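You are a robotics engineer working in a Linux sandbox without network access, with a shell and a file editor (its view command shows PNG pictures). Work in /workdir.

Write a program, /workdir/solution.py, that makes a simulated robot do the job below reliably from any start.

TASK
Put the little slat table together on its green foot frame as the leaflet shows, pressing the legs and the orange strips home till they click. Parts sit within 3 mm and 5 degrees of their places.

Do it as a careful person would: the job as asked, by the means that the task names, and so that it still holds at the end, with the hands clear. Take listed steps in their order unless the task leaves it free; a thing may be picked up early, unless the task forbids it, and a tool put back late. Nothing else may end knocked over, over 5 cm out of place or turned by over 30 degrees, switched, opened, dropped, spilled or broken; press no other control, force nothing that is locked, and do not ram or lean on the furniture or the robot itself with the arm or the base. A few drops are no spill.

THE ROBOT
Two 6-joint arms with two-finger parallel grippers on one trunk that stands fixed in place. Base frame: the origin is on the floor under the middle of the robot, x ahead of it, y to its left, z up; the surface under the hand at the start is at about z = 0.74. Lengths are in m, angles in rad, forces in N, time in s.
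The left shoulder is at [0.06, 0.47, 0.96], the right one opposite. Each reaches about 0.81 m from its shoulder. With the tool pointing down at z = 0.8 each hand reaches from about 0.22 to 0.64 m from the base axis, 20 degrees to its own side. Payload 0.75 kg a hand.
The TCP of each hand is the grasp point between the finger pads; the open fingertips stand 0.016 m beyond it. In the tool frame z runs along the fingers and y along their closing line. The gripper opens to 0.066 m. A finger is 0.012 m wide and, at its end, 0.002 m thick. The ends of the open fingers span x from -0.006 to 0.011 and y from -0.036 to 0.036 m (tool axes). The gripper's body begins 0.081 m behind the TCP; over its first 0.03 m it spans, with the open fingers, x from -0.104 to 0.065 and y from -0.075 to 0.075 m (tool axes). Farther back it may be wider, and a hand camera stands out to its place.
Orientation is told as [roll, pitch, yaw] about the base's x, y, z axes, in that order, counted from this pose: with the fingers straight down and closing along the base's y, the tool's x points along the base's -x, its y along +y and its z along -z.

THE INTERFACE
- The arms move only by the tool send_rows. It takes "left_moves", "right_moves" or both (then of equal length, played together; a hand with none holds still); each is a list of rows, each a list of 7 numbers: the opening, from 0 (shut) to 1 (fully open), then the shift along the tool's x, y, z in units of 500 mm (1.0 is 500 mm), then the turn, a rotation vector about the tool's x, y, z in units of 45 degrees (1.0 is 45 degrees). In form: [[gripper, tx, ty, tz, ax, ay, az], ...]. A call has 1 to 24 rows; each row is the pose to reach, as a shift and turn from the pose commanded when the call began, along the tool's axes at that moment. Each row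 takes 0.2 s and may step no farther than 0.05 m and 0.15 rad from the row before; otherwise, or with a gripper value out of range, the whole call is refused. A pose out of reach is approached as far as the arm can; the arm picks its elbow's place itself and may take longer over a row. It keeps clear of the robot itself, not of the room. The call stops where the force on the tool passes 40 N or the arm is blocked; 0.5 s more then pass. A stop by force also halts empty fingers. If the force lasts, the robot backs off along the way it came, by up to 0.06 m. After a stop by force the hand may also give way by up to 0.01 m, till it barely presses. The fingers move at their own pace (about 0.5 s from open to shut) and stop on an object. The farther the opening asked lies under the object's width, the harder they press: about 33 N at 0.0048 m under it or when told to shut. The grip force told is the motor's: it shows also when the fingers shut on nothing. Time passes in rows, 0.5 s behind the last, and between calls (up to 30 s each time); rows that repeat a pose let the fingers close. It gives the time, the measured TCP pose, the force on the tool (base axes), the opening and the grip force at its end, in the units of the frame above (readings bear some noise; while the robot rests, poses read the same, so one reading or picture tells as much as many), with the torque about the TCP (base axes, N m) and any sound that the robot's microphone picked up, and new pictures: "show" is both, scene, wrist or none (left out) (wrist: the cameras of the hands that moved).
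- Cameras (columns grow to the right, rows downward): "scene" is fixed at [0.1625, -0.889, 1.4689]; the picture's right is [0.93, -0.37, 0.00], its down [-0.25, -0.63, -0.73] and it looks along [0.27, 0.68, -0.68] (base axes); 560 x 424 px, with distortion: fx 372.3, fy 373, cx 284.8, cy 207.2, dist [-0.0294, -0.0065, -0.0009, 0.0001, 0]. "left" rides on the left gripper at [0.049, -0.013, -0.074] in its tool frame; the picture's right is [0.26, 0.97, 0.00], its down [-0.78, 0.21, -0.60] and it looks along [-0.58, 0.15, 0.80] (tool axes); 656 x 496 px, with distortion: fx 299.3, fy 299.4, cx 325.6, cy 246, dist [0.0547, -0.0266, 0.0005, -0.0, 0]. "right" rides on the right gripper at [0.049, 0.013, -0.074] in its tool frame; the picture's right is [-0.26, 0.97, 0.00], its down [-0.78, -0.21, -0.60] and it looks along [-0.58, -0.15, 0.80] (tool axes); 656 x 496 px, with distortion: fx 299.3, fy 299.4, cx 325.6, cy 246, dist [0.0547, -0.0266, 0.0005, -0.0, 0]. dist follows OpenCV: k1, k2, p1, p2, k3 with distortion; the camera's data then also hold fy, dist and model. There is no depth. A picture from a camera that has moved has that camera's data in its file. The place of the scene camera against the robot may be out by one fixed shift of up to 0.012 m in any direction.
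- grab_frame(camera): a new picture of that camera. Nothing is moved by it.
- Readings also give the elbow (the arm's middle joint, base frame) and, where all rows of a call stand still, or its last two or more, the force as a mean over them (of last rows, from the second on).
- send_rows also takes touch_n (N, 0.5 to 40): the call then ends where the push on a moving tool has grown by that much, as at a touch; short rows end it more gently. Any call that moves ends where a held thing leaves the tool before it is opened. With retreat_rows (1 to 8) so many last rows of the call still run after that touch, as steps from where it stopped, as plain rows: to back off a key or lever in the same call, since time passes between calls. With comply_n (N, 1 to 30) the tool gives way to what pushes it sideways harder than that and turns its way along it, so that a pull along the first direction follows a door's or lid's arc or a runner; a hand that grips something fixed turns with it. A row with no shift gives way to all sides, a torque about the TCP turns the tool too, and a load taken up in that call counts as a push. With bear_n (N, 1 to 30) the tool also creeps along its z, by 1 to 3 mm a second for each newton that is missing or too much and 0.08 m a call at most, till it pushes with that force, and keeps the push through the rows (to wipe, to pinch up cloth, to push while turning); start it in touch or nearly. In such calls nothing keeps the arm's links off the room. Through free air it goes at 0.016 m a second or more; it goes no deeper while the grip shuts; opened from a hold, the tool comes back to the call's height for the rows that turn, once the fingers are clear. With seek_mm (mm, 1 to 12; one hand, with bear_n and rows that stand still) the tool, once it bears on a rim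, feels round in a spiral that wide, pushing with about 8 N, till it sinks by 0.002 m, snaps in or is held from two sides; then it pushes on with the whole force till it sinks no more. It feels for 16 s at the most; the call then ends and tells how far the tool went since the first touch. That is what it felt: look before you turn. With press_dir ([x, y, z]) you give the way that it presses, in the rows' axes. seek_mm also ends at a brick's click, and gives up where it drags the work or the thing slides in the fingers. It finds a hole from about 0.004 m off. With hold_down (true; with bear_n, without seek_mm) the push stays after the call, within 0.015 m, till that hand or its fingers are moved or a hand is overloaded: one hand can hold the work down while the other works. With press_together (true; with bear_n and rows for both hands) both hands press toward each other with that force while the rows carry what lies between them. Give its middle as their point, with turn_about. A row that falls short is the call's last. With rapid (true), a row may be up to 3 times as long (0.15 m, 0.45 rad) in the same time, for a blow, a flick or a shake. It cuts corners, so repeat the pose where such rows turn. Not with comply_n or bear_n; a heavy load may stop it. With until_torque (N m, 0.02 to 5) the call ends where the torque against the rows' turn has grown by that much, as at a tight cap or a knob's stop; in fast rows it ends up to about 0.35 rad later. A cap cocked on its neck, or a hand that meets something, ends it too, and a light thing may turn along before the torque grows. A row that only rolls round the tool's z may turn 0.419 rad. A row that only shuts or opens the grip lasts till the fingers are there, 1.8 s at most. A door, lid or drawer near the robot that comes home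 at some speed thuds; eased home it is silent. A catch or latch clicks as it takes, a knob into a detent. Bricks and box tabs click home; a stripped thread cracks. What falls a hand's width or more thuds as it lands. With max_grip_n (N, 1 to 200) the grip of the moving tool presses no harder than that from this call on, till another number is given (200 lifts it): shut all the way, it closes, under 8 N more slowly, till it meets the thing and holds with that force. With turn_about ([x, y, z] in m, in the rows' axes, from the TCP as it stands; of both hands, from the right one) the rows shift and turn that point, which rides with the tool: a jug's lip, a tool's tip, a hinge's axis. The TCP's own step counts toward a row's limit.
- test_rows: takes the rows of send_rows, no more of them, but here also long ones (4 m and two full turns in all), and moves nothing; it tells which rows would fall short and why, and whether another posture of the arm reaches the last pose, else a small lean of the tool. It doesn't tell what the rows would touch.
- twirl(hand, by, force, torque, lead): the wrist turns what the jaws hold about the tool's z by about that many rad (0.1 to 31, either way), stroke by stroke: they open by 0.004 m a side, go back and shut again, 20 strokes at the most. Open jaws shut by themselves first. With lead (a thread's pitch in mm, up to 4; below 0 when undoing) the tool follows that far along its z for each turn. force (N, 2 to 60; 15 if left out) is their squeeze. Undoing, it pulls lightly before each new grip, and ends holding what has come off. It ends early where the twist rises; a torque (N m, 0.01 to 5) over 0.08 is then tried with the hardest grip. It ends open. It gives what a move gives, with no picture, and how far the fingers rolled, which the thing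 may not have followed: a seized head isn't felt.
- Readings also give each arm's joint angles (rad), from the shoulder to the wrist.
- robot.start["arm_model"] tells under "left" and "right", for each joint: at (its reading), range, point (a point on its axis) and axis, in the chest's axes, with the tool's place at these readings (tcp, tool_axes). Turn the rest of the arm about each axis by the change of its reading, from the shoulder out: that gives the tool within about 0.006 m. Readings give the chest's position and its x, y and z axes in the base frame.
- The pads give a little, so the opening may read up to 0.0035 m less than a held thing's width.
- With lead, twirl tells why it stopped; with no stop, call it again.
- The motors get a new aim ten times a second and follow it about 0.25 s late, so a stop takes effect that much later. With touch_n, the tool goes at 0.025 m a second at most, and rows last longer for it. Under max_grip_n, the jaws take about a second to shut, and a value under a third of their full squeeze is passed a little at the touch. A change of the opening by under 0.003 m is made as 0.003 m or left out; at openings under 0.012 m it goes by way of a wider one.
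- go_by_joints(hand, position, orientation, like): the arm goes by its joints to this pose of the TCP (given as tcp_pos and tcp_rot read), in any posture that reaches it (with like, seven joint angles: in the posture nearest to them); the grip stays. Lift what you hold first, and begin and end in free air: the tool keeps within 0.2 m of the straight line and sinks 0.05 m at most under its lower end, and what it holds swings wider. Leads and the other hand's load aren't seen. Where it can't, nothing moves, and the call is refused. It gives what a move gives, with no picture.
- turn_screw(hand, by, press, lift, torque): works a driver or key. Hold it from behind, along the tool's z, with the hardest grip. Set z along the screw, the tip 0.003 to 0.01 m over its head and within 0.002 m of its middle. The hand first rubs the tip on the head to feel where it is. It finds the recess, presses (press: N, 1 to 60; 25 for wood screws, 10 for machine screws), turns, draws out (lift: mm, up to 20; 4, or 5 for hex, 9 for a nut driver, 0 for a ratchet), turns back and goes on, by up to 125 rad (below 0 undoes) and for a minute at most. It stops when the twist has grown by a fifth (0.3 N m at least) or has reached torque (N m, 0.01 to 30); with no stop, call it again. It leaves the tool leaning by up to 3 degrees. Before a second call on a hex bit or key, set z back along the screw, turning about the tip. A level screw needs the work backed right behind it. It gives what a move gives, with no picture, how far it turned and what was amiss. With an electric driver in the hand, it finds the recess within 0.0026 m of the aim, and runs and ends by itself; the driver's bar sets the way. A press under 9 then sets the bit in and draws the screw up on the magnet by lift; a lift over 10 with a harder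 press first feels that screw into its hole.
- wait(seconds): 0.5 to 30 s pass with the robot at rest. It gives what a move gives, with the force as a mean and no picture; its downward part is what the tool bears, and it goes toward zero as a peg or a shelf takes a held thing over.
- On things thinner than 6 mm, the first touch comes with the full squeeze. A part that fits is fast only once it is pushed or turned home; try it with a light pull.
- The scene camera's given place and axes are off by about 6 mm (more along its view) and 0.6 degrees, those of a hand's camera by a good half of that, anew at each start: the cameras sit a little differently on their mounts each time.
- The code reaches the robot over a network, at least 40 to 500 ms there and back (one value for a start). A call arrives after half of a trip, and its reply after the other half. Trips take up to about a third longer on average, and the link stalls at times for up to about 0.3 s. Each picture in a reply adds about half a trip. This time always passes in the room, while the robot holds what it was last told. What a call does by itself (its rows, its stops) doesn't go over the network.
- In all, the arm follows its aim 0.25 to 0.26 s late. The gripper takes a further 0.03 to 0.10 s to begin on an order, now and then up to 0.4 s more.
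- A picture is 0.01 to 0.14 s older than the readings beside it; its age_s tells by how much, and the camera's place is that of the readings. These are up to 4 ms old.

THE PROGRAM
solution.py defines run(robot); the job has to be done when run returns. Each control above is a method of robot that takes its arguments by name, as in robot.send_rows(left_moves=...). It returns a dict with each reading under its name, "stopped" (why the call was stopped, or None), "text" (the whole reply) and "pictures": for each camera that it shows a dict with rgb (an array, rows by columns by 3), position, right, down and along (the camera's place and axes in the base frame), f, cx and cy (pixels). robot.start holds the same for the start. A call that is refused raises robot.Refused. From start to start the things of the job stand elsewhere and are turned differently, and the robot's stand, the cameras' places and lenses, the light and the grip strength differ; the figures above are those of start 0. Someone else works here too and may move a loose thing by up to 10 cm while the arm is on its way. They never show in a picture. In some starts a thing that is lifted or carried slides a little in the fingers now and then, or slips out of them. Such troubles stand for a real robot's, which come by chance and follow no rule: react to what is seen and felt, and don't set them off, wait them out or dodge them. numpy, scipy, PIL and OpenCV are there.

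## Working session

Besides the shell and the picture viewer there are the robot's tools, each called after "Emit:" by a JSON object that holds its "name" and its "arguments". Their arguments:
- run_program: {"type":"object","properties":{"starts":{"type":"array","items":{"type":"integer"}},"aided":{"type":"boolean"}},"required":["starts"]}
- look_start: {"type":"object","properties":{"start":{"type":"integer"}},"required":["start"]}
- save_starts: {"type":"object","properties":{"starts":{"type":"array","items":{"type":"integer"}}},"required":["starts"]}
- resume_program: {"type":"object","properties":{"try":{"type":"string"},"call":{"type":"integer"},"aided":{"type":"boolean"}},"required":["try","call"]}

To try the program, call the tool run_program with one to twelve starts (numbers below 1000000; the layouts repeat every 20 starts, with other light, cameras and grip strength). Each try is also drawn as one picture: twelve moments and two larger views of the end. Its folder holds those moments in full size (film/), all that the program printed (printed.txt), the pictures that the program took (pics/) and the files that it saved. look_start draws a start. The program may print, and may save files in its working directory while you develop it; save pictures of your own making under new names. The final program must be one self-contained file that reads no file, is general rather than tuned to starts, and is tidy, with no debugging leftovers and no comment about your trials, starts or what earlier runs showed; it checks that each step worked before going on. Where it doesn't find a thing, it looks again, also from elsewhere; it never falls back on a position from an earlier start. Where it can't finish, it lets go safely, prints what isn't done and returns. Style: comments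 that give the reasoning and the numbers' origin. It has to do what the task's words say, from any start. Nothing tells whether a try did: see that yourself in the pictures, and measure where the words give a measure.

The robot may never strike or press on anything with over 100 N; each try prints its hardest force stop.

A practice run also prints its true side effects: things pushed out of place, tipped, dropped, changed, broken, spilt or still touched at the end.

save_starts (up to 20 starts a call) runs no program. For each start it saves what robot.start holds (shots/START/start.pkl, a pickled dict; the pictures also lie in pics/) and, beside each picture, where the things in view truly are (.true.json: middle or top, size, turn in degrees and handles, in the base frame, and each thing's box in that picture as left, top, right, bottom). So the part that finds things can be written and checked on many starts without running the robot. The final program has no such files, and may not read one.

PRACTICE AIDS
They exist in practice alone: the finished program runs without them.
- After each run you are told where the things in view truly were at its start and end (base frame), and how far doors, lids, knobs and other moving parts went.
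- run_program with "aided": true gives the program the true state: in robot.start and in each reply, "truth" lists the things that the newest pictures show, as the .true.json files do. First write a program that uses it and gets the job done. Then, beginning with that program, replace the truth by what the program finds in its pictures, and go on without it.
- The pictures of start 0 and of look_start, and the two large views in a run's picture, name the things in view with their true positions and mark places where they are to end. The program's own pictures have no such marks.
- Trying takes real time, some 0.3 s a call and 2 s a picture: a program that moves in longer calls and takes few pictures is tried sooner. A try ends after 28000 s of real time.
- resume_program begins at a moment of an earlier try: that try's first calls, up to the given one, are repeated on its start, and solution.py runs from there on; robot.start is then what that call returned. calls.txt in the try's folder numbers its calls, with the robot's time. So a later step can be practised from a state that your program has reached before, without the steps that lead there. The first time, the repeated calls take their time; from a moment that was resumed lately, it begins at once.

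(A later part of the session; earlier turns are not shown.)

```bash
cd /workdir; ls; ls dev dev/p; cat dev/case.txt; cat dev/xh.py; wc -l dev/p/*
```

```text
__pycache__
dev
pics
runs
shots
solution.py
start0
v
dev:
a2.py
a2b.py
a3.py
a4.py
a5.py
a6.py
case.txt
crop.py
dbg.py
dims.py
e1.py
e2.py
e3.py
e4.py
e5.py
e6.py
e7.py
ed.py
ev.py
final.py
final_v1.py
final_v2.py
final_v3.py
final_v4.py
final_v5.py
fing.pkl
fing.py
fing2.py
fing3.py
harness.py
head.txt
k1.py
k2.py
kin0.py
lay.py
lean.py
lib0.py
mc.py
mc2.py
mc3.py
mk.sh
mm.py
mont.py
off.py
offpics.py
p
p_old1
p_old2
p_old3
p_old4
p_old5
p_old6
p_v4
plan.sh
plot.py
pm.py
stats.py
t_615.py
t_715.py
t_809.py
t_again.py
t_bar.py
t_bar2.py
t_bar3.py
t_bar4.py
t_bar5.py
t_bar6.py
t_bar7.py
t_bar8.py
t_cue.py
t_cue2.py
t_cue3.py
t_dims.py
t_dims2.py
t_drive.py
t_ends.py
t_ends0.py
t_exp.py
t_eye.py
t_frame.py
t_gain.py
t_gain0.py
t_joint.py
t_kin.py
t_kin2.py
t_kit.py
t_lean.py
t_leg.py
t_move.py
t_multi.py
t_plan.py
t_search.py
t_share.py
t_sits.py
t_states.py
t_strip.py
t_strip0.py
t_survey.py
tr.sh
vis0.py
vis1.py
x1.py
x2.py
x3.py
x4.py
x5.py
x6.py
xa.py
xb.py
xc.py
xd.py
xe.py
xf.py
xg.py
xh.py

dev/p:
a_geo.py
b_shapes.py
c_vision.py
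d_parts.py
e_arm.py
f_plan.py
g_job.py
h_run.py
036_start825 206
CASES={281:('036_start829',257,'rail'),}
def resumed(robot, run, call):
    """job state at an emulated drop of an earlier try"""
    import glob, re
    L=open(f'/workdir/runs/{run}/log.txt').read().split('\n');rec=pickle.load(open(f'/workdir/runs/{run}/rec.pkl','rb'))
    cks=sorted(int(os.path.basename(f)[:-4]) for f in glob.glob(f'/workdir/runs/{run}/ck/*.pkl'))
    i=[i for i,l in enumerate(L) if l.startswith(f'#{call} === DROP')][0]
    job=restore(run,max(c for c in cks if c<=call))
    name=re.search(r'look (\D+) \d',[x for x in L[:i] if ' look ' in x][-1]).group(1)
    arm=job.left if 'left_moves' in rec['calls'][call][1] else job.right
    arm.read(rec['calls'][call-2][2])
    th=min((t for t in job.things if t.kind.name==name),key=lambda t:abs((inverse(t.place)@arm.tool())[1,3])+.2*abs((inverse(t.place)@arm.tool())[0,3]))
    th.held=inverse(arm.tool())@th.place
    for a in job.arms:
        a.robot=robot;a.read(robot.start);a.aim,a.aim_known=forward(a.shoulder,a.q-a.sag),False
    job.at_work=[arm];job.site=job.frame.place
    return job,arm,th
def body(robot):
    run,call=open('/workdir/dev/case.txt').read().split()
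    job,arm,th=resumed(robot,run,int(call));kind=th.kind
    job.recover(arm,th);log('=== FOUND',th.kind.name,untwist(th.place)*1000)
    keep=[t for t in job.of_kind(kind) if t is not th]
    _of=job.of_kind;job.of_kind=lambda k:[th] if k is kind else _of(k)
    seat=[s for s in dict(STEPS)[kind] if not any(s is d for _,d in job.built)][0]
    job.mount(kind,seat);job.clear_for()
def run(robot): dev_run(robot, body)
   91 dev/p/a_geo.py
  147 dev/p/b_shapes.py
  310 dev/p/c_vision.py
   38 dev/p/d_parts.py
  359 dev/p/e_arm.py
  289 dev/p/f_plan.py
  650 dev/p/g_job.py
   12 dev/p/h_run.py
 1896 total
```

```bash
cd /workdir; cat dev/p/g_job.py
```

```text
# ---------------------------------------------------------------- the job

WORK_X, WORK_Y = (0.13, 0.78), (-0.72, 0.68)  # what the arms can reach of the table
# The left hand's x, y, yaw and tilt for a first look round. Four pictures cover its side; two are spare.
SURVEY = ((0.28, 0.46, -15, -10), (0.50, 0.40, 0, 5), (0.40, 0.24, 0, 0), (0.28, 0.18, -15, -10),
          (0.30, 0.32, -45, -15), (0.32, 0.36, -30, -20))
# What to search for. Of things alike in colour the larger come first, as a smaller one fits inside them.
KIT = ((RAILS, 2), (PALE_SLATS, 4), (LEG_HOLDER, 1), (STRIPS, 2), (DARK_SLATS, 2))
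# How far off a thing may be before a fit (m and rad): at first sight, once it is known to lie
# level, when it was seen a moment ago, between the fingers, and when it has been let go on its seat.
LOOSE = np.array([0.01] * 3 + [0.03] * 3)
LYING = np.array([4 * MM, 4 * MM, 1.2 * MM, 0.006, 0.006, 0.03])
JUST_SEEN = np.array([1.5 * MM, 1.5 * MM, 0.8 * MM, 0.004, 0.004, 0.007])
IN_HAND = np.array([2 * MM, 0.4 * MM, 1.2 * MM, 0.01, 0.03, 0.01])
LET_GO = np.array([2 * MM, 2 * MM, 4 * MM, 0.03, 0.04, 0.02])
# Where else to start a fit of a leg or a socket; each start catches what lies within 2.5 mm of it.
ROUND_ABOUT = [(x * MM, y * MM, 0) for x in (-4.5, 0, 4.5) for y in (-4.5, 0, 4.5) if x or y]
UP_AND_DOWN = [(0, 0, z * MM) for z in range(-27, 10, 3) if z]
SLID = 0.025  # a bar that lies farther off along its length needs a new plan


def shows_underside(picture, thing):
    """Whether the face that is taken for the top is not: a strip's underside has a dark groove 7 mm
    wide, and a rail's is green where the pegs should be."""
    def colours(y, z):
        points = carry(seen, [(x, y, thing.kind.height + z) for x in PEGS])
        return np.where(picture.shows(points)[:, None], picture.colours(picture.project(points)[None])[0], np.nan)

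    seen = inverse(picture.arm.camera(picture)) @ thing.place
    log("face", np.nanmedian(brightness(colours(0, 0)) - (brightness(colours(-0.0065, 0)) + brightness(colours(0.0065, 0))) / 2) * 100, np.nanmedian(green(colours(0, 4 * MM))) * 100)
    if thing.kind is STRIPS:
        beside = (brightness(colours(-6.5 * MM, 0)) + brightness(colours(6.5 * MM, 0))) / 2
        return np.nanmedian(beside - brightness(colours(0, 0))) > 0.15
    return thing.kind is RAILS and np.nanmedian(green(colours(0, 4 * MM))) > 0.6


class Job:
    def __init__(self, robot):
        self.right, self.left = Arm(robot, "right"), Arm(robot, "left")
        self.arms = (self.right, self.left)
        self.at_work = list(self.arms)  # the arms that are not parked; one that holds a part comes first
        self.frame = Thing(FOOT)
        self.things = []  # what still lies about
        self.built = []   # (kind, seat) of what has been put on the frame
        self.sightings = []
        self.ground = self.site = None

    def other(self, arm):
        return self.left if arm is self.right else self.right

    def of_kind(self, kind):
        return [thing for thing in self.things if thing.kind is kind]

    def assembly(self):
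        """The foot frame and what stands on it, in its frame."""
        return FRAME + [shape for kind, seat in self.built for shape in moved(kind.model, seat)]

    def model_of(self, thing):
        return self.assembly() if thing is self.frame else thing.kind.model

    def obstacles(self, but):
        table = [] if but is self.frame else moved(filled(self.assembly()), self.frame.place)
        return others(self.things, [but]) + table

    def clear_for(self, working=None):
        """Only one arm works at a time; the other waits in front of its shoulder."""
        for arm in self.at_work:
            if arm is not working:
                arm.travel(tool_at((0.30, 0.45 * arm.sign, 1.02)))
        self.at_work = [working] if working else []

    # -- getting to know the arms and the table

    def view(self, arm, point, turn=0, tilt=0):
        """A picture of the point from well above, if the arm can take one."""
        for lean, distance in itertools.product((0, 10, 20, -10, 30, -20, 40), (0.31, 0.36, 0.42)):
            goal = arm.viewpoint(point, arm.bearing(point) + turn * DEG, (tilt + lean) * DEG, distance, 16 * DEG)
            if arm.spare(goal) > 0.05 and goal[2, 3] > CRUISE - 0.02:
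                self.clear_for(arm)
                with suppress(Trouble):  # a picture from where the arm got to will do
                    arm.travel(goal)
                return [arm.picture()]
        return []

    def sight(self, picture, thing, guess, reach):
        """Fits the thing, free in all six directions. Returns the sighting if it is a clear one."""
        model = self.model_of(thing)
        guess = inverse(picture.arm.camera(picture)) @ guess
        if picture.shows(carry(guess, rim(model))).mean() < 0.5:
            return []
        fit = fit_model(picture, model, guess, LOOSE * reach / 12, reach)
        clear = min(fit.found.mean(), fit.share()) > 0.45 and fit.found.sum() > 40
        return [(picture.arm, picture, fit, thing)] if clear else []

    def sight_frame(self, picture):
        """Looks for the frame in the whole picture, and improves the calibration with it."""
        top = TopView([picture], WORK_X, (-0.4, 0.4), TABLE + 0.012)
        guess = at(z=TABLE) @ top.find(FRAME, green, 4 * DEG)[1]
        if self.frame.place is not None and guess[:3, 0] @ self.frame.place[:3, 0] < 0:
            guess = guess @ at(yaw=np.pi)
        sighting = self.sight(picture, self.frame, guess, 20)
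        if sighting:
            self.frame.place = guess if self.frame.place is None else self.frame.place
            self.sightings += sighting
            calibrate(self.arms, self.sightings)
        return bool(sighting)

    def survey(self, arm):
        """Pictures of the arm's side of the table from 0.4 m above, then of the frame with the wrist
        in three different postures, which show how the joints' readings are off."""
        self.clear_for(arm)
        pictures = []
        for x, y, yaw, tilt in SURVEY:
            arm.travel(tool_at((x, y * arm.sign, 1.05), yaw * DEG * arm.sign, tilt * DEG))
            pictures.append(arm.picture())
            if len(pictures) >= 4 and arm.find_eye(pictures):
                break
        else:
            raise Trouble(f"the {arm.side} camera does not show its fingers clearly")
        any(map(self.sight_frame, pictures[::-1]))
        for x, y in itertools.product((0.45, 0.33, 0.57), (0.05, -0.08, 0.18)):
            if self.frame.place is None:
                pictures += self.view(arm, (x, y, TABLE))
                self.sight_frame(pictures[-1])
        if self.frame.place is None:
            raise Trouble("the foot frame is nowhere to be seen")
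        for turn, tilt in ((-50, 0), (0, 25), (50, 0)):
            for picture in self.view(arm, self.frame.place[:3, 3], turn, tilt):
                pictures.append(picture)
                self.sight_frame(picture)
        return pictures

    def search(self, top, pictures, thing):
        """Tries the likeliest places for the thing till its model fits a picture there."""
        kind, untried = thing.kind, deepcopy(top)
        for _ in range(6):
            score, place = untried.find(kind.model, kind.cue)
            if score < 0.2:  # a real part scores 0.5 to 1
                break
            untried.strike_out(place, kind.model)
            place = at(z=kind.level) @ place
            sightings = [found for picture in pictures for found in self.sight(picture, thing, place, 12)]
            log("search", kind.name, round(score, 2), place[:2, 3] * 1000, round(heading(place) / DEG), len(sightings))
            # A part shows three quarters of its edges or more; a thing of another size matches half.
            if any(fit.share() > 0.65 or thing is self.frame for _, _, fit, _ in sightings):
                top.strike_out(place, kind.model)
                thing.place = place
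                return sightings
        return []

    def find_kit(self, pictures):
        """Searches the pictures for the loose parts. Tells whether all are found."""
        top = TopView(pictures, WORK_X, WORK_Y, TABLE + 0.016)
        log("top", top=top)
        top.strike_out(self.frame.place, FRAME)
        things = [Thing(kind) for kind, count in KIT for _ in range(count)]
        sightings = [sighting for thing in things for sighting in self.search(top, pictures, thing)]
        calibrate(self.arms, self.sightings + sightings)
        log("errors", [arm.errors * 1000 for arm in self.arms])
        self.things = [thing for thing in things if thing.place is not None]
        return len(self.things) == len(things)

    def get_bearings(self):
        self.clear_for()
        pictures = self.survey(self.right) + self.survey(self.left)
        for xs, ys in (((0.30, 0.48), (0.15, 0.40)), ((0.22, 0.39, 0.58), (0.05, 0.30, 0.55)), ((), ())):
            if self.find_kit(pictures):
                break
            for arm, x, y in itertools.product(self.arms[::-1], xs, ys):
                pictures += self.view(arm, (x, y * arm.sign, TABLE))
        else:
            raise Trouble("not all parts of the kit are to be seen")
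        holder, = self.of_kind(LEG_HOLDER)
        self.things += [Thing(LEGS, holder.place @ at(x, 0, LEGS.level - TABLE)) for x in HOLDER_HOLES]
        self.ground = Ground([self.frame, *self.things])
        self.sightings = []
        checkpoint(self)

    def search_level(self, arm, wanted, near, pictures):
        """Takes pictures round the point `near` till the thing is seen lying upright or on its side."""
        middle, upright = at(*near, arm.bearing(near)), wanted.kind.upright or wanted.kind
        for ahead, aside in ((0, 0), (-0.1, 0), (0.1, 0), (0, 0.15), (0, -0.15), (-0.2, 0), (0.2, 0)):
            point, sightings = carry(middle, (ahead, aside, 0)), []
            pictures += self.view(arm, point) or self.view(self.other(arm), point)
            for kind in filter(None, (upright, ON_SIDE.get(upright))):
                # The last two pictures only, so that glare in an earlier one does not go on hiding it.
                top = TopView(pictures[-2:], WORK_X, WORK_Y, kind.level + 0.012)
                log("top", top=top)
                if kind.level == TABLE:
                    top.strike_out(at(), self.ground.rest)
                for other in (self.frame, *self.things):
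                    if other is not wanted and other.kind is not LEGS:
                        top.strike_out(other.place, other.kind.model)
                sightings += self.search(top, pictures, wanted if wanted is self.frame else Thing(kind))
            # In a single picture, a leaning bar can pass for one on its side.
            if len(sightings) > 1 or any(found.kind is upright for *_, found in sightings):
                return sightings
        return []

    def search_leaning(self, arm, wanted, near, pictures):
        """A dropped bar may lean on something. It is looked at from both sides till two pictures agree."""
        def likeliest():
            for picture, box in itertools.product(pictures, (shape for shape in known if isinstance(shape, Box))):
                corners = list(itertools.product(*box.corners().T))
                picture.cover(carry(inverse(picture.arm.camera(picture)) @ box.place, corners))
            return find_leaning(pictures, upright.model[0], upright.cue, near + [0, 0, 0.012])

        upright = wanted.kind.upright or wanted.kind
        alike = [thing for thing in self.things if thing.kind.cue is upright.cue]
        known = others(alike, [wanted]) + moved(self.assembly(), self.frame.place)
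        middle = likeliest()
        for turns in ((-80, 80), (-40, 40)):
            for turn in turns:
                pictures += self.view(arm, middle[:3, 3], turn) or self.view(self.other(arm), middle[:3, 3], turn)
            middle = likeliest()
            sightings = [sighting for kind in (upright, ON_SIDE[upright]) for picture in pictures
                         for sighting in self.sight(picture, Thing(kind), middle @ at(z=-kind.height / 2), 16)]
            log("leaning", len(pictures), untwist(middle) * 1000, len(sightings))
            if len({picture for _, picture, _, _ in sightings}) > 1:
                return sightings
        return []

    def find_again(self, arm, thing):
        """Searches round the place where the thing was last known to be. It may have rolled over."""
        wanted = self.of_kind(LEG_HOLDER)[0] if thing.kind is LEGS else thing
        before, upright = wanted.place, wanted.kind.upright or wanted.kind
        near, pictures = np.r_[thing.place[:2, 3], TABLE], []
        sightings = self.search_level(arm, wanted, near, pictures)
        if not sightings and upright in ON_SIDE:
            sightings = self.search_leaning(arm, wanted, near, pictures)
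        if not sightings:
            raise Trouble(f"the {thing.kind.name} is nowhere to be seen")
        _, picture, fit, found = max(sightings, key=lambda sighting: sighting[2].found.sum() * sighting[2].share())
        log("kinds", [(bool(s[3].kind.upright), int(s[2].found.sum()), round(s[2].share(), 2)) for s in sightings])
        wanted.kind, wanted.place = found.kind, picture.arm.camera(picture) @ fit.pose
        if wanted.kind is STRIPS and shows_underside(picture, wanted):
            wanted.kind = ON_BACK
        place = wanted.place @ at(yaw=np.pi * (wanted.place[:3, 0] @ before[:3, 0] < 0))
        log("again", wanted.kind.name, "(back)" if wanted.kind is ON_BACK else "(side)" if wanted.kind.upright else "", untwist(place) * 1000, pic=(picture, fit))
        if (np.abs(place[2, :2]) < [0.05, 0.12]).all():  # level, as far as a picture tells of a narrow bar
            level = min((TABLE, upright.level), key=lambda z: abs(z - place[2, 3]))
            place = at(*place[:2, 3], level, heading(place))
        wanted.place = place
        for leg in self.of_kind(LEGS) if thing.kind is LEGS else ():
            leg.place = place @ inverse(before) @ leg.place

    # -- taking a part and laying it down

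    def look_at(self, arm, thing, reaches, sigma):
        """Brings the thing's place up to date; it has to be about where it was."""
        picture = arm.picture()
        camera = arm.camera(picture)
        near = [other for other in self.things if np.linalg.norm(gap(other.place, thing.place)[:2]) < 0.12]
        fitter = {LEGS: partial(best_fit, shifts=ROUND_ABOUT), FOOT: best_fit}.get(thing.kind, fit_bar)
        fit = fitter(picture, thing.kind.model, inverse(camera) @ thing.place, sigma, reaches,
                     moved(others(near, [thing]), inverse(thing.place)))
        log("look", thing.kind.name, len(fit.found), np.r_[fit.share(), fit.shares()] * 100, untwist(inverse(thing.place) @ camera @ fit.pose) * 1000, pic=(picture, fit))
        one_sided = (thing.kind.span or thing is self.frame) and fit.shares()[:2].min() < 0.18
        if fit.share() < 0.35 or one_sided or abs((inverse(thing.place) @ camera @ fit.pose)[0, 3]) > SLID:
< truncated lines 260-370 >
...print(f"Passing a {kind.name} on: {trouble}.")
            holding, empty = self.at_work
            empty.grip(OPENING)
            empty.glide(empty.tool() @ at(z=-0.07))
            self.clear_for(holding)
            if holding is taker:
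                return
        raise Trouble(f"the other hand cannot take the {kind.name}")

    def set_right(self, thing):
        """A hand cannot lean far enough to turn a bar over on the table. So the bar is passed to the
        other hand, which holds it on its side, and is taken back by its top."""
        kind, way = thing.kind.upright, self.choose_hold([thing], thing.place)
        if way is None:
            raise Trouble(f"the {kind.name} has rolled out of reach")
        arm, _, first_hold, turn, _ = way
        at_end = np.array([[cost if cost < DETOUR else np.inf] for _, cost in kind.holds])
        spot = self.choose_spot(thing, kind, [at_end + (0 if each is arm else np.inf) for each in self.arms])
        costs = at_end + hold_costs(arm, kind, spot, self.obstacles(thing))
        last_hold, turn_there = np.unravel_index(costs.argmin(), costs.shape)
        self.take(arm, thing, first_hold, turn)
        untilted = min(ON_SIDE[kind].holds, key=lambda hold: hold[1])[0]
        self.pass_on(arm, thing, [np.pi / 2 if thing.kind is ON_BACK else np.pi], ON_SIDE[kind], untilted)
        self.pass_on(self.other(arm), thing, [np.pi / 2, -np.pi / 2], kind, kind.holds[last_hold][0])
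        thing.place = spot @ at(yaw=kind.turns[turn_there])
        self.lay_down(arm, thing, thing.place)

    def put_back(self, arm, thing):
        """Lays back what the hand still holds, or else looks where the thing is now."""
        if thing.held is not None and arm.holds(thing.kind.width):
            with suppress(Trouble):
                self.clear_for(arm)
                self.lay_down(arm, thing, thing.place)
                return
        if thing.held is not None and thing.kind is not LEGS:
            thing.place = at(*(arm.tool() @ thing.held)[:2, 3], TABLE, heading(thing.place))
        self.release(arm, thing, 0.03)
        arm.opening = OPENING
        self.find_again(arm, thing)

    def recover(self, arm, thing):
        """After a mishap, sees to it that the thing lies the right way up at a known place."""
        self.put_back(arm, thing)
        for _ in range(4):
            if thing.kind.upright:
                try:
                    self.set_right(thing)
                except Trouble as trouble:
                    log("TROUBLE", trouble)
                    print(f"Setting a {thing.kind.name} right: {trouble}.")
                    self.put_back(self.at_work[0], thing)
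        if thing.kind.upright:
            raise Trouble(f"a {thing.kind.name} has rolled over and could not be set right")

    def shift(self, thing, choose_place):
        """Lays a thing elsewhere on the table."""
        for attempts_left in range(3, -1, -1):
            place = choose_place()
            way = self.choose_hold([thing], place)
            if way is None:
                raise Trouble(f"the {thing.kind.name} cannot be moved")
            arm, _, hold, turn, turn_there = way
            try:
                self.take(arm, thing, hold, turn)
                self.lay_down(arm, thing, place @ at(yaw=turn_there))
                return
            except Trouble as trouble:
                log("TROUBLE", trouble)
                print(f"Moving the {thing.kind.name}: {trouble}.")
                self.recover(arm, thing)
                if not attempts_left:
                    raise

    def lay_aside(self, thing):
        def choose_place():
            picking = [hold_costs(arm, thing.kind, thing.place, self.obstacles(thing)) for arm in self.arms]
            return self.choose_spot(thing, thing.kind, picking)

        if thing.kind is LEGS:
            raise Trouble("the legs cannot be brought within reach")
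        self.shift(thing, choose_place)

    def make_room(self):
        """Moves the foot frame to where both arms can work on it."""
        self.site, in_way = choose_site(self.arms, self.frame, self.things, self.ground)
        log("SITE", self.frame.place[:2, 3] * 1000, heading(self.frame.place) / DEG, self.site[:2, 3] * 1000, heading(self.site) / DEG, [t.kind.name for t in in_way])
        for thing in in_way:
            self.lay_aside(thing)
        if not np.allclose(self.site, self.frame.place):
            self.shift(self.frame, lambda: self.site)
        checkpoint(self)

    # -- putting a part on the frame

    def look_in_hand(self, picture, thing, reaches):
        """A part may have slid along the pads or pivoted between them."""
        arm, kind = picture.arm, thing.kind
        pivot = at(*carry(inverse(thing.held), PAD - [0, 0, 3 * MM]))
        fitter = {LEGS: partial(best_fit, shifts=UP_AND_DOWN), FOOT: best_fit}.get(kind, fit_bar)
        fit = fitter(picture, moved(kind.model, inverse(pivot)), inverse(arm.eye) @ thing.held @ pivot,
                     IN_HAND, reaches)
        held = arm.eye @ fit.pose @ inverse(pivot)
        log("in hand", kind.name, len(fit.found), np.r_[fit.share(), fit.shares()] * 100, untwist(inverse(thing.held @ pivot) @ held @ pivot) * 1000, pic=(picture, fit))
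        if not arm.holds(kind.width):
            raise Trouble(f"the {kind.name} is no longer in the hand")
        if fit.share() > 0.3:
            slid, thing.held = (inverse(thing.held @ pivot) @ held @ pivot)[0, 3], held
            if abs(slid) > SLID:
                raise Trouble(f"the {kind.name} is held at the wrong place")

    def look_at_base(self, picture, base, model, kind, place, reaches, sigma):
        """Brings up to date the place of what a part is put on. The part, at `place`, hides some of it."""
        camera, before = picture.arm.camera(picture), base.place
        fit = best_fit(picture, model, inverse(camera) @ before, sigma, reaches,
                       moved(kind.model, inverse(before) @ place), ROUND_ABOUT if kind is LEGS else ())
        log("table", len(fit.found), np.r_[fit.share(), fit.shares()] * 100, untwist(inverse(before) @ camera @ fit.pose) * 1000, pic=(picture, fit))
        if fit.found.sum() < max(10, 0.25 * len(fit.found)):
            raise BaseLost(f"the {base.kind.name} is not where it was")
        base.place = camera @ fit.pose

    def engage(self, arm, thing, base, model, seat):
        """Lowers the held part onto a seat of the base till its holes, or a leg's foot, have gone in."""
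        def goal(above, aside=0.0):
            return base.place @ seat @ at(0, aside, kind.entry + above)

        def tool(above, aside=0.0):
            return goal(above, aside) @ inverse(thing.held)

        def measure(reaches=(4, 12), sigma=JUST_SEEN):
            """Part and base are seen in one picture, so that the arm's errors drop out."""
            picture = arm.picture()
            self.look_in_hand(picture, thing, (3, 10, 32))
            self.look_at_base(picture, base, model, kind, arm.tool() @ thing.held, reaches, sigma)

        kind = thing.kind
        fine = np.array([0.7 * MM, 0.6 * MM, 1.2 * MM, 0.012, 0.009, 0.03 if kind is LEGS else 0.005])
        base.place = at(*base.place[:2, 3], TABLE, heading(base.place))
        # A long part would hide its own seat, so the first look is taken from beside it.
        arm.travel(tool(0.022, 0 if kind is LEGS else 0.022 * np.sign(-seat[:3, 1] @ seat[:3, 3])), thing.held)
        measure((8, 24), LYING)
        for _ in range(4):
            arm.glide(tool(0.014), tool(0.006), pace=0.012)
            arm.settle(goal(4 * MM), 2 * fine, thing.held)
            measure()
            arm.settle(goal(3 * MM), fine, thing.held)
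            log("hover", arm.miss(goal(0), thing.held) * 1000)
            for depths in (np.linspace(0, kind.depth, 4), [kind.depth] * 2):
                for depth in depths:
                    arm.nudge(goal(-depth), thing.held, fine, free=False)
                log("engaged", arm.miss(goal(0), thing.held) * 1000, arm.force)
                measure()
                holes = carry(inverse(goal(0)) @ arm.tool() @ thing.held, kind.holes) - kind.holes
                log("holes", holes.ravel() * 1000)
                # An end that has landed beside its hole stays at the height of entry. A strip sinks
                # too little to tell by that, but the pegs' tips guide it in from 2 mm off.
                sunk, aside = -holes[:, 2].max(), np.abs(holes[:, :2]).max()
                if (sunk > 0.35 * kind.depth and aside < 3 * MM) or (kind is STRIPS and aside < 1.3 * MM):
                    return
        raise Trouble(f"the {kind.name} does not go onto its seat")

    def press_on(self, arm, point, forces):
        """Presses with the shut fingertips on top of something."""
        tilts = np.arange(0, 46, 5) * DEG
        tools = np.array([tool_at(point + TIP * np.sin(tilt) * AXES[2], arm.bearing(point), tilt) @ at(*-PAD)
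                          for tilt in tilts])
        costs = reach_costs(arm, tools) + (tilts / (30 * DEG)) ** 2
        if costs.min() == np.inf:
            raise Trouble("the place to press on is out of reach")
        tool = tools[costs.argmin()]
        arm.grip(0)
        arm.glide(at(z=0.03) @ tool, at(z=0.013) @ tool)
        arm.settle(at(z=0.010) @ tool, ROUGHLY)
        arm.glide(at(z=2 * MM) @ tool, pace=0.004, free=False)
        arm.press(PAD, forces)
        arm.glide(at(z=0.03) @ arm.tool())

    def drive_leg_home(self, arm, leg, seat):
        place = self.frame.place @ seat
        home = place @ inverse(leg.held)
        arm.glide(at(z=5 * MM) @ home, at(z=1 * MM) @ home, pace=0.004, free=False)
        arm.press(leg.held[:3, 3], (5, 9, 13, 17))
        if not arm.snapped:
            # The leg slides in the grip at about 19 N. Held by its spigot, its shoulder takes the push.
            arm.grip(LEGS.width + 2 * MARGIN)
            height = LEG_BODY + 6 * MM + TIP * np.hypot(*arm.tool()[:2, 2])
            on_spigot = at(*carry(place, (0, 0, height)) - carry(arm.tool(), PAD)) @ arm.tool()
            arm.glide(on_spigot, pace=0.012)
            arm.settle(on_spigot, CLOSELY)
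            arm.grip(0)
            log("spigot", round(arm.width * 1000, 1))
            for _ in range(2):
                if not arm.snapped:
                    arm.press(PAD, (12, 18, 22, 26, 30, 33))

    def sits(self, arm, thing, seat, proud=3 * MM):
        """Looks whether a part that has been let go lies on its seat, and no more than `proud` above it."""
        arm.grip(thing.kind.width + 0.02)
        picture = arm.picture()
        self.look_at_base(picture, self.frame, self.assembly(), thing.kind, thing.place, (4, 12), JUST_SEEN * 1.5)
        camera, kind, place = arm.camera(picture), thing.kind, self.frame.place @ seat
        fit = fit_bar(picture, kind.model, inverse(camera) @ place, LET_GO, (3, 8, 24),
                      moved(self.assembly(), inverse(seat)))
        thing.place = camera @ fit.pose
        off = carry(inverse(place) @ thing.place, kind.holes) - kind.holes
        log("sits", kind.name, len(fit.found), np.r_[fit.share(), fit.shares()] * 100, off.ravel() * 1000, pic=(picture, fit))
        return fit.share() > 0.4 and (np.abs(off) < [3 * MM, 3 * MM, proud]).all()

    def bring_home(self, arm, thing, seat):
        """Lets go of an engaged part and sees to it that it is right down."""
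        if thing.kind is LEGS:
            with suppress(Trouble):  # however the push ends, the leg stands in its socket
                self.drive_leg_home(arm, thing, seat)
            self.release(arm, thing, 0.07)
            return arm.snapped
        self.release(arm, thing, 0.035)
        thing.place = self.frame.place @ seat
        height = thing.kind.height
        if thing.kind is STRIPS:
            if not self.sits(arm, thing, seat, 8 * MM):
                return False
            for x in (0, -0.034, 0.034):
                if not arm.snapped:
                    self.press_on(arm, carry(self.frame.place @ seat, (x, 0, height)), (5, 10, 14, 18, 22, 26, 30))
            return arm.snapped
        if self.sits(arm, thing, seat):
            return True
        # A part that sticks askew on its pegs is helped down at its higher end.
        looking_from = arm.tool()
        points = carry(thing.place, [(x, 0, height) for x in (-0.034, 0.034)])
        self.press_on(arm, points[points[:, 2].argmax()], (3, 6))
        arm.glide(looking_from)
        return self.sits(arm, thing, seat)

    def mount(self, kind, seat):
        """Puts one part of this kind on its seat."""
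        spare_parts = self.of_kind(kind)
        for _ in range(6):
            way = self.choose_hold(spare_parts, self.frame.place @ seat, on_top=kind is not LEGS)
            if way is None:
                self.lay_aside(spare_parts[0])
                continue
            arm, thing, hold, turn, turn_there = way
            try:
                self.take(arm, thing, hold, turn)
                arm.snapped = False
                self.engage(arm, thing, self.frame, self.assembly(), seat @ at(yaw=turn_there))
                thing.place, spare_parts = self.frame.place @ seat @ at(yaw=turn_there), [thing]
                if self.bring_home(arm, thing, seat @ at(yaw=turn_there)):
                    self.things.remove(thing)
                    self.built.append((kind, seat))
                    return
                log("TROUBLE not home")
                print(f"Fitting a {kind.name}: it is not right down on its seat.")
            except Trouble as trouble:
                log("TROUBLE", trouble)
                print(f"Fitting a {kind.name}: {trouble}.")
                self.recover(arm, thing)
                if isinstance(trouble, BaseLost):
                    self.find_again(arm, self.frame)
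        raise Trouble(f"the {kind.name} could not be fitted")

    def build(self):
        for kind, seats in STEPS:
            # The far seats come first, so that the hand need not reach over the near ones.
            shoulder = (self.left if kind in (DARK_SLATS, PALE_SLATS) else self.right).shoulder
            for seat in sorted(seats, key=lambda seat: -np.linalg.norm((self.frame.place @ seat)[:3, 3] - shoulder)):
                if not any(seat is done for _, done in self.built):
                    self.mount(kind, seat)
                    checkpoint(self)

    def stand_down(self):
        for thing in (self.frame, *self.things):
            if thing.held is not None:
                with suppress(Trouble):
                    self.put_back(self.at_work[0], thing)
        with suppress(Trouble):
            self.clear_for()

    def not_done(self):
        counts = [(kind, len(seats) - sum(kind is done for done, _ in self.built)) for kind, seats in STEPS]
        return ", ".join(f"{count} x {kind.name}" for kind, count in counts if count)
```

```bash
cd /workdir; cat dev/p/c_vision.py dev/p/h_run.py
```

```text
# ---------------------------------------------------------------- pictures
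# Colour cues run from 0 to 1. Pictures are first scaled so that the table is a neutral grey of 150;
# then the parts show as about: green (90, 170, 115), orange (245, 145, 95), pale wood (245, 210, 145)
# and dark wood (150, 115, 98). Strong light washes orange and pale wood out till they look alike,
# so in a search both count as "warm", and size tells them apart.

PALE_WOOD = (245, 210, 145)


def saturation(c):
    return (c[..., 0] - c[..., 2]) / (c[..., 0] + 8)


def redness(c):
    return (c[..., 0] - c[..., 1]) / (c[..., 0] + 8)


def brightness(c):
    return np.log(c.mean(-1) + 10)


def green(c):
    return ramp((c[..., 1] - np.maximum(c[..., 0], 0.9 * c[..., 2])) / (c[..., 1] + 12), 0.08, 0.24)


def warm(c):
    """On this scale dark wood stays under 0.15, and orange in glare keeps 0.21."""
    return ramp((c[..., 1] - c[..., 2]) / (c[..., 1] + 8) + 0.25 * np.log((c[..., 0] + 1) / 150), 0.16, 0.22)


def brown(c):
    return ramp(redness(c), 0.05, 0.14) * (1 - warm(c))


CUES = {
    "green": green,
    "orange": lambda c: ramp(saturation(c), 0.15, 0.45) * ramp(redness(c), 0.05, 0.28) + 1.5 * np.log(c[..., 0] + 10),
    "pale": lambda c: 0.8 * ramp(saturation(c), 0.05, 0.30) + 1.2 * brightness(c),
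    "brown": lambda c: ramp(saturation(c), 0.0, 0.25),
    "crease": lambda c: 2 * brightness(c),
    "bright": lambda c: 1.5 * brightness(c),
    "hole": lambda c: -1.5 * brightness(c),
    "black": lambda c: -1.5 * brightness(c) - green(c),
    "finger": lambda c: 1 - ramp(c.mean(-1), 90, 130),  # even a finger's lit side stays under 90
}


class Picture:
    def __init__(self, data):
        rgb = np.asarray(data["rgb"], np.float32)
        # Much of any picture is grey table, which shows the camera's exposure and colour cast.
        sample = rgb[::4, ::4].reshape(-1, 3)
        grey = sample[(np.ptp(sample, axis=1) < 0.25 * sample.max(1)) & (sample.max(1) > 70) & (sample.max(1) < 245)]
        level = grey.mean(1, keepdims=True)
        table = np.median(grey / level * np.percentile(level, 60), axis=0) if len(grey) else [150] * 3
        self.rgb = rgb * 150 / np.float32(table)
        self.white = 250 * 150 / np.float32(table)  # above this a channel is burnt out
        self.focal = np.array([data["f"], data.get("fy", data["f"])])
        self.centre = np.array([data["cx"], data["cy"]])
        self.dist = np.array(data.get("dist", np.zeros(5)), float)
        self.covered = np.zeros(self.rgb.shape[:2], np.uint8)

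    def project(self, points):
        """Pixels of points given in the camera's frame; what lies outside the view stays outside."""
        xy = np.clip(points[..., :2] / np.maximum(points[..., 2:], 1e-3), -1.6, 1.6)
        x, y = xy[..., 0], xy[..., 1]
        k1, k2, p1, p2, k3 = self.dist
        square = np.minimum(x * x + y * y, 2.2)
        gain = 1 + square * (k1 + square * (k2 + square * k3))
        return np.stack([x * gain + 2 * p1 * x * y + p2 * (square + 2 * x * x),
                         y * gain + 2 * p2 * x * y + p1 * (square + 2 * y * y)], -1) * self.focal + self.centre

    def colours(self, pixels):
        return cv2.remap(self.rgb, pixels.astype(np.float32), None, cv2.INTER_LINEAR, borderMode=cv2.BORDER_REPLICATE)

    def shows(self, points):
        """Which points lie inside the picture and are not covered."""
        limit = np.array(self.covered.shape[::-1]) - 4
        pixels = self.project(points)
        index = np.clip(pixels, 0, limit).astype(int)
        return ((points[..., 2] > 0.02) & (pixels > 3).all(-1) & (pixels < limit).all(-1)
                & (self.covered[index[..., 1], index[..., 0]] == 0))

    def cover(self, corners):
        """Leaves out of account what lies behind the convex body with these corners (camera's frame)."""
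        share = np.linspace(0, 1, 9)[:, None, None, None]
        points = (corners[:, None] * share + corners[None] * (1 - share)).reshape(-1, 3)
        points = points[points[:, 2] > 0.004]
        if len(points):
            pixels = points[:, :2] / points[:, 2:] * self.focal * 1.015 + self.centre  # 1.015: the lens's mean bulge
            hull = cv2.convexHull(np.round(pixels).astype(np.int32))
            cv2.fillConvexPoly(self.covered, hull, 1)
            cv2.polylines(self.covered, [hull], True, 1, 9)

    def steps(self, pixels, normals, cues, reach):
        """The three likeliest edges on each pixel's normal, as offsets and merits (0 to 1)."""
        span = np.arange(-reach - 4, reach + 4.01, 0.5)
        line = pixels[:, None] + span[None, :, None] * normals[:, None]
        aside = 0.8 * (normals[:, ::-1] * [-1, 1])[:, None]
        profile = (self.colours(line) + self.colours(line + aside) + self.colours(line - aside)) / 3

        def slide(values, kernel):
            return cv2.filter2D(values, -1, np.array([kernel], np.float32), borderType=cv2.BORDER_REPLICATE)

        # The cue says whether a step goes the right way; the colour's slope says exactly where it is.
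        rightness = np.ones(profile.shape[:2], np.float32)
        for cue in set(cues) - {"metal"}:
            inside = CUES[cue.split()[-1]](profile[cues == cue])
            rightness[cues == cue] = slide(inside, [0.5] * 4 + [0] * 3 + [-0.5] * 4)
        # Orange whose red is burnt out passes for pale wood, so any step out of it counts as half right.
        burnt = (profile[..., 0] > self.white[0]) & (cues == "orange")[:, None]
        rightness = np.maximum(rightness, slide(np.float32(burnt), [0.5 / 4] * 4 + [0] * 7))
        slope = np.linalg.norm(slide(profile, np.array([-1, -2, -1.5, 0, 1.5, 2, 1]) / 4.5), axis=-1)
        before, here, after = slope[:, 6:-8], slope[:, 7:-7], slope[:, 8:-6]
        vertex = 0.5 * (before - after) / np.minimum(before - 2 * here + after, -1e-6)
        offsets = span[7:-7] + 0.5 * np.clip(vertex, -0.5, 0.5)
        peak = (here > before) & (here >= after) & (here > 3)  # under 3 grey levels it is grain
        merits = peak * np.clip(rightness[:, 7:-7], 0, 1) * here / (here + 8)
        best = np.argsort(-merits * np.exp(-0.5 * (offsets / reach) ** 2), axis=1)[:, :3]
        return np.take_along_axis(offsets, best, 1), np.take_along_axis(merits, best, 1)


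@dataclass
class Fit:
    pose: np.ndarray         # of the model, in the camera's frame
    information: np.ndarray  # what the picture alone tells of a twist of that pose
    points: np.ndarray       # the edge samples in view, in the model's frame
    along: np.ndarray        # their directions
    found: np.ndarray        # which of them lie on an edge of the picture

    def counts(self):
        """How many samples were found and how many are in view, for each axis that edges run along."""
        axis = np.abs(self.along).argmax(1)
        return np.bincount(axis, self.found, 3), np.bincount(axis, minlength=3)

    def shares(self):
        found, count = self.counts()
        return found / (count + 2)

    def share(self):
        """The part of the samples that was found. A bar's sides fit wherever it is slid along them,
        so its few crosswise edges have to count about as much."""
        found, count = self.counts()
        return np.average(found / (count + 2), weights=np.minimum(count, 12) + 1e-9)

    def evidence(self):
        """Samples found, less what chance would find; crosswise ones count threefold. Unlike the
        share, this does not gain when a part of the model leaves the picture."""
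        found, count = self.counts()
        return (found - 0.3 * count) @ [1, 3, 3]


def fit_edges(picture, samples, guess, sigma, reach):
    """Moves a model till its edges lie on the picture's. `samples` gives the edge samples for an
    eye, `sigma` how far `guess` may be off (m and rad, model's axes), `reach` the first search (px)."""
    offset, prior = np.zeros(6), np.diag(np.asarray(sigma, float) ** -2)
    while True:
        last = reach <= 2
        current = guess @ twist(offset)
        edges = samples(inverse(current)[:3, 3])
        seen = carry(current, edges[0])
        use = picture.shows(seen) & (np.maximum(edges[4] * picture.focal[0] / np.abs(seen[:, 2]), 3) >= reach)
        if reach < 6:
            use &= ~np.char.startswith(edges[3], "under") | (edges[3] == "under orange")
        points, along, out, cues = (column[use] for column in edges[:4])
        if len(points) < 6:
            if last:
                return Fit(current, np.zeros((6, 6)), points, along, np.zeros(len(points), bool))
            reach = max(2, reach / 2)
            continue
        pixels = picture.project(seen[use])
        normals = (picture.project(carry(current, points + 1e-4 * along)) - pixels)[:, ::-1] * [-1, 1]
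        outward = picture.project(carry(current, points + 1e-4 * out)) - pixels
        normals *= (np.sign((normals * outward).sum(1)) / (np.linalg.norm(normals, axis=1) + 1e-12))[:, None]
        offsets, merits = picture.steps(pixels, normals, cues, reach)

        def across(six):
            return ((picture.project(carry(guess @ twist(six), points)) - pixels) * normals).sum(1)

        slopes = np.stack([(across(offset + 1e-6 * unit) - across(offset)) / 1e-6 for unit in np.eye(6)], 1)
        for width in np.array([0.6, 0.45, 0.3, 0.25, 0.25]) * reach:
            misses = across(offset)[:, None] - offsets
            weights = merits / (1 + (misses / width) ** 2) ** 2
            pick = weights.argmax(1)[:, None]
            miss, weight, merit = (np.take_along_axis(a, pick, 1)[:, 0] for a in (misses, weights, merits))
            weight = weight / max(1, reach / 4) ** 2  # a sample counts as good to about 1 px at the end
            information = slopes.T @ (slopes * weight[:, None])
            offset = offset - np.linalg.solve(information + prior, slopes.T @ (weight * miss) + prior @ offset)
        if last:
            return Fit(guess @ twist(offset), information, points, along, (np.abs(miss) < 1) & (merit > 0.15))
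        reach = max(2, reach / 2)


def fit_model(picture, model, guess, sigma, reach, screens=()):
    """Fits a model; `screens` are further shapes, in its frame, that may hide it."""
    def samples(eye):
        edges = outline(model, eye)
        free = ~unseen([*model, *screens], eye, edges[0])
        return [column[free] for column in edges]

    return fit_edges(picture, samples, guess, sigma, reach)


def best_fit(picture, model, guess, sigma, reaches, screens=(), shifts=()):
    """A wide search can be led astray by neighbouring edges: it has to fit clearly better than a
    narrow one. Small features cannot be searched widely at all; if under half of their edges are
    found, narrow searches are started from the guess moved by each of the `shifts`."""
    def fit_from(shift, reach):
        return fit_model(picture, model, guess @ shift, sigma, reach, moved(screens, inverse(shift)))

    best = reduce(lambda old, new: new if new.share() > old.share() + 0.05 else old,
                  [fit_from(at(), reach) for reach in reaches])
    if best.share() < 0.5 and shifts:
        other = max((fit_from(at(*shift), 8) for shift in shifts), key=Fit.share)
        if other.share() > best.share() + 0.05:
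            return other
    return best


def fit_bar(picture, model, guess, sigma, reaches, screens=()):
    """A bar's sides fit wherever it is slid along them, its pegs fit one another's places, and a seam
    in the table may pass for its end. So the fit is set against rivals that are slid by up to 10 cm."""
    best = best_fit(picture, model, guess, sigma, reaches, screens)
    starts = [best.pose @ at(x * MM) for x in range(-102, 103, 12) if abs(x) > 12]
    rival = max((fit_model(picture, model, start, sigma, 8, moved(screens, inverse(start) @ guess))
                 for start in starts), key=Fit.evidence)
    return rival if rival.evidence() > best.evidence() + 12 else best  # an end that is seen is worth 30


class TopView:
    """Pictures laid onto a level plane, for finding things by their colour and footprint."""
    CELL = 3 * MM

    def __init__(self, pictures, x_range, y_range, z):
        self.xs, self.ys = np.arange(*x_range, self.CELL), np.arange(*y_range, self.CELL)
        grid = np.stack(np.meshgrid(self.xs, self.ys, [z], indexing="ij"), -1)[:, :, 0]
        self.rgb = np.zeros(grid.shape, np.float32)
        sharpest = np.zeros(grid.shape[:2])
        for picture in pictures:
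            camera = picture.arm.camera(picture)
            seen = carry(inverse(camera), grid)
            sharpness = picture.shows(seen) * (camera[2, 3] - z) / np.linalg.norm(seen, axis=-1) ** 3
            better = sharpness > sharpest
            colours = picture.colours(picture.project(seen))
            # What burns out to white has lost its colour. Of the kit, only pale wood is that bright.
            colours[(colours > picture.white)[..., :2].all(-1)] = PALE_WOOD
            self.rgb[better] = colours[better]
            sharpest = np.maximum(sharpest, sharpness)
        self.known = (sharpest > 0).astype(np.float32)

    def cells(self, place, model, margin):
        grid = np.stack(np.meshgrid(self.xs, self.ys, [0.0], indexing="ij"), -1)
        return clearance(grid, footprint(moved(model, place))) < margin

    def strike_out(self, place, model):
        """What has been recognised is no evidence for anything else."""
        self.rgb[self.cells(place, model, 5 * MM)] = 128

    def find(self, model, cue, step=2 * DEG):
        """The best place for the model's footprint and its score: 1 when it is wholly seen and filled
        with the colour, and a 9 mm band along its sides and across its ends is free of it."""
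        colour = cue(self.rgb) * self.known
        steps = np.arange(-54, 55) * self.CELL
        grid = np.stack(np.meshgrid(steps, steps, [0.0], indexing="ij"), -1)

        def mean_over(values, cells):
            return cv2.filter2D(values, -1, (cells / cells.sum()).astype(np.float32), borderType=cv2.BORDER_CONSTANT)

        best = (-np.inf, None)
        for yaw in np.arange(0, np.pi, step):
            local = carry(at(yaw=-yaw), grid)
            away, length = clearance(local, footprint(model)), np.abs(local[:, :, 0, 0])
            inside, band = away < -0.5 * MM, (away > 3 * MM) & (away < 12 * MM)
            ends = band & (length > length[inside].max() + 4 * MM) & (np.abs(local[:, :, 0, 1]) < 9 * MM)
            score = mean_over(2 * colour - self.known, inside) - mean_over(colour, band) - mean_over(colour, ends)
            i, j = np.unravel_index(score.argmax(), score.shape)
            if score[i, j] > best[0]:
                best = (float(score[i, j]), at(self.xs[i], self.ys[j], 0, yaw))
        return best


def find_leaning(pictures, bar, cue, near):
    """The pose of a bar whose lower end lies about as high as the point `near`. In all pictures at once
    its axis is to have the colour, and what lies 6 mm beside it and beyond its ends is to be free of it.
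    Random trials of x, y, yaw and pitch close in on the best."""
    half, aside = bar.size[0] / 2, np.hypot(*bar.size[1:]) / 2 + 6 * MM
    points = np.array([(x, y, 0) for y in (0, -aside, aside) for x in np.linspace(-0.96, 0.96, 16) * half]
                      + [(side * (half + x * MM), 0, 0) for side in (-1, 1) for x in (6, 12)])
    gains, losses = np.repeat([[2, -0.5, -2], [1, 0, 0]], (16, 32, 4), axis=1)
    colours = [cv2.blur(np.float32(cue(picture.rgb)), (9, 9)) for picture in pictures]
    random = np.random.default_rng(0)
    trials = random.uniform(-1, 1, (20000, 4)) * [0.2, 0.2, np.pi / 2, 0.7]
    for spread in 0.8 ** np.arange(16):
        turns = Rotation.from_euler("ZY", trials[:, 2:]).as_matrix()
        middles, scores = near + np.c_[trials[:, :2], half * np.abs(turns[:, 2, 0])], 0
        for picture, colour in zip(pictures, colours):
            seen = carry(inverse(picture.arm.camera(picture)), points @ np.swapaxes(turns, 1, 2) + middles[:, None])
            found = cv2.remap(colour, np.float32(picture.project(seen)), None, cv2.INTER_LINEAR)
            scores += (picture.shows(seen) * (found * gains - losses)).sum(1)
        best = np.argsort(-scores)[:100]
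        trials = trials[best.repeat(20)] + spread * random.normal(size=(2000, 4)) * [0.02, 0.02, 0.1, 0.15]
    return pose(turns[best[0]], middles[best[0]])


def footprint(model):
    """The model's boxes, drawn out far up and down."""
    return [Box(at(z=-2 - box.place[2, 3]) @ levelled(box.place), (*box.size[:2], 4.0))
            for box in model if isinstance(box, Box)]




def run(robot):
    job = Job(robot)
    try:
        job.get_bearings()
        job.make_room()
        job.build()
    except Exception as trouble:  # whatever went wrong, the hands are to end empty and clear
        print(f"Giving up: {trouble}. Not fitted: {job.not_done()}.")
        log("GAVE UP", traceback.format_exc()[-600:])
    job.stand_down()
```

Emit:
{"name": "resume_program", "arguments": {"try": "036_start825", "call": 210}}

```text
start 825: the program ran to its end; ended at 486 s after 49 calls; force stops 0; side effects: none; picture: runs/037_start825/film.png
truly, at the start (base frame, m): foot frame middle [0.325, -0.043, 0.757], turned 1.0 degrees; pegged rail middle [0.278, -0.187, 0.754], turned -99.0 degrees; pegged rail middle [0.31, -0.354, 0.754], turned -88.0 degrees; dark slat middle [0.406, 0.377, 0.756], turned 1.0 degrees; pale slat middle [0.406, 0.427, 0.756], turned 1.0 degrees; pale slat middle [0.407, 0.327, 0.756], turned 1.0 degrees; pale slat middle [0.408, 0.277, 0.756], turned 1.0 degrees; pale slat middle [0.409, 0.177, 0.756], turned 1.0 degrees; dark slat middle [0.408, 0.227, 0.756], turned 1.0 degrees; table leg middle [0.496, -0.215, 0.797], turned -88.0 degrees; table leg middle [0.497, -0.265, 0.797], turned -88.0 degrees; table leg middle [0.499, -0.315, 0.797], turned -88.0 degrees; table leg middle [0.5, -0.365, 0.797], turned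 -88.0 degrees; keeper strip middle [0.305, -0.275, 0.746], turned -96.0 degrees; keeper strip middle [0.367, -0.495, 0.746], turned -75.0 degrees; leg holder middle [0.498, -0.29, 0.753], turned -88.0 degrees
truly, at the end (base frame, m): foot frame middle [0.344, -0.003, 0.757], turned -30.0 degrees; pegged rail middle [0.278, -0.187, 0.754], turned -99.0 degrees; pegged rail middle [0.262, 0.045, 0.856], turned -30.0 degrees; dark slat middle [0.406, 0.377, 0.756], turned 1.0 degrees; pale slat middle [0.406, 0.427, 0.756], turned 1.0 degrees; pale slat middle [0.407, 0.327, 0.756], turned 1.0 degrees; pale slat middle [0.408, 0.277, 0.756], turned 1.0 degrees; pale slat middle [0.409, 0.177, 0.756], turned 1.0 degrees; dark slat middle [0.408, 0.227, 0.756], turned 1.0 degrees; table leg middle [0.461, 0.008, 0.803], turned -45.0 degrees; table leg middle [0.392, -0.109, 0.803], turned -89.0 degrees; keeper strip middle [0.305, -0.275, 0.746], turned -96.0 degrees; keeper strip middle [0.367, -0.495, 0.746], turned -75.0 degrees; slat rest middle [0.407, 0.302, 0.746], turned -89.0 degrees; leg holder middle [0.497, -0.291, 0.753], turned -87.0 degrees
```

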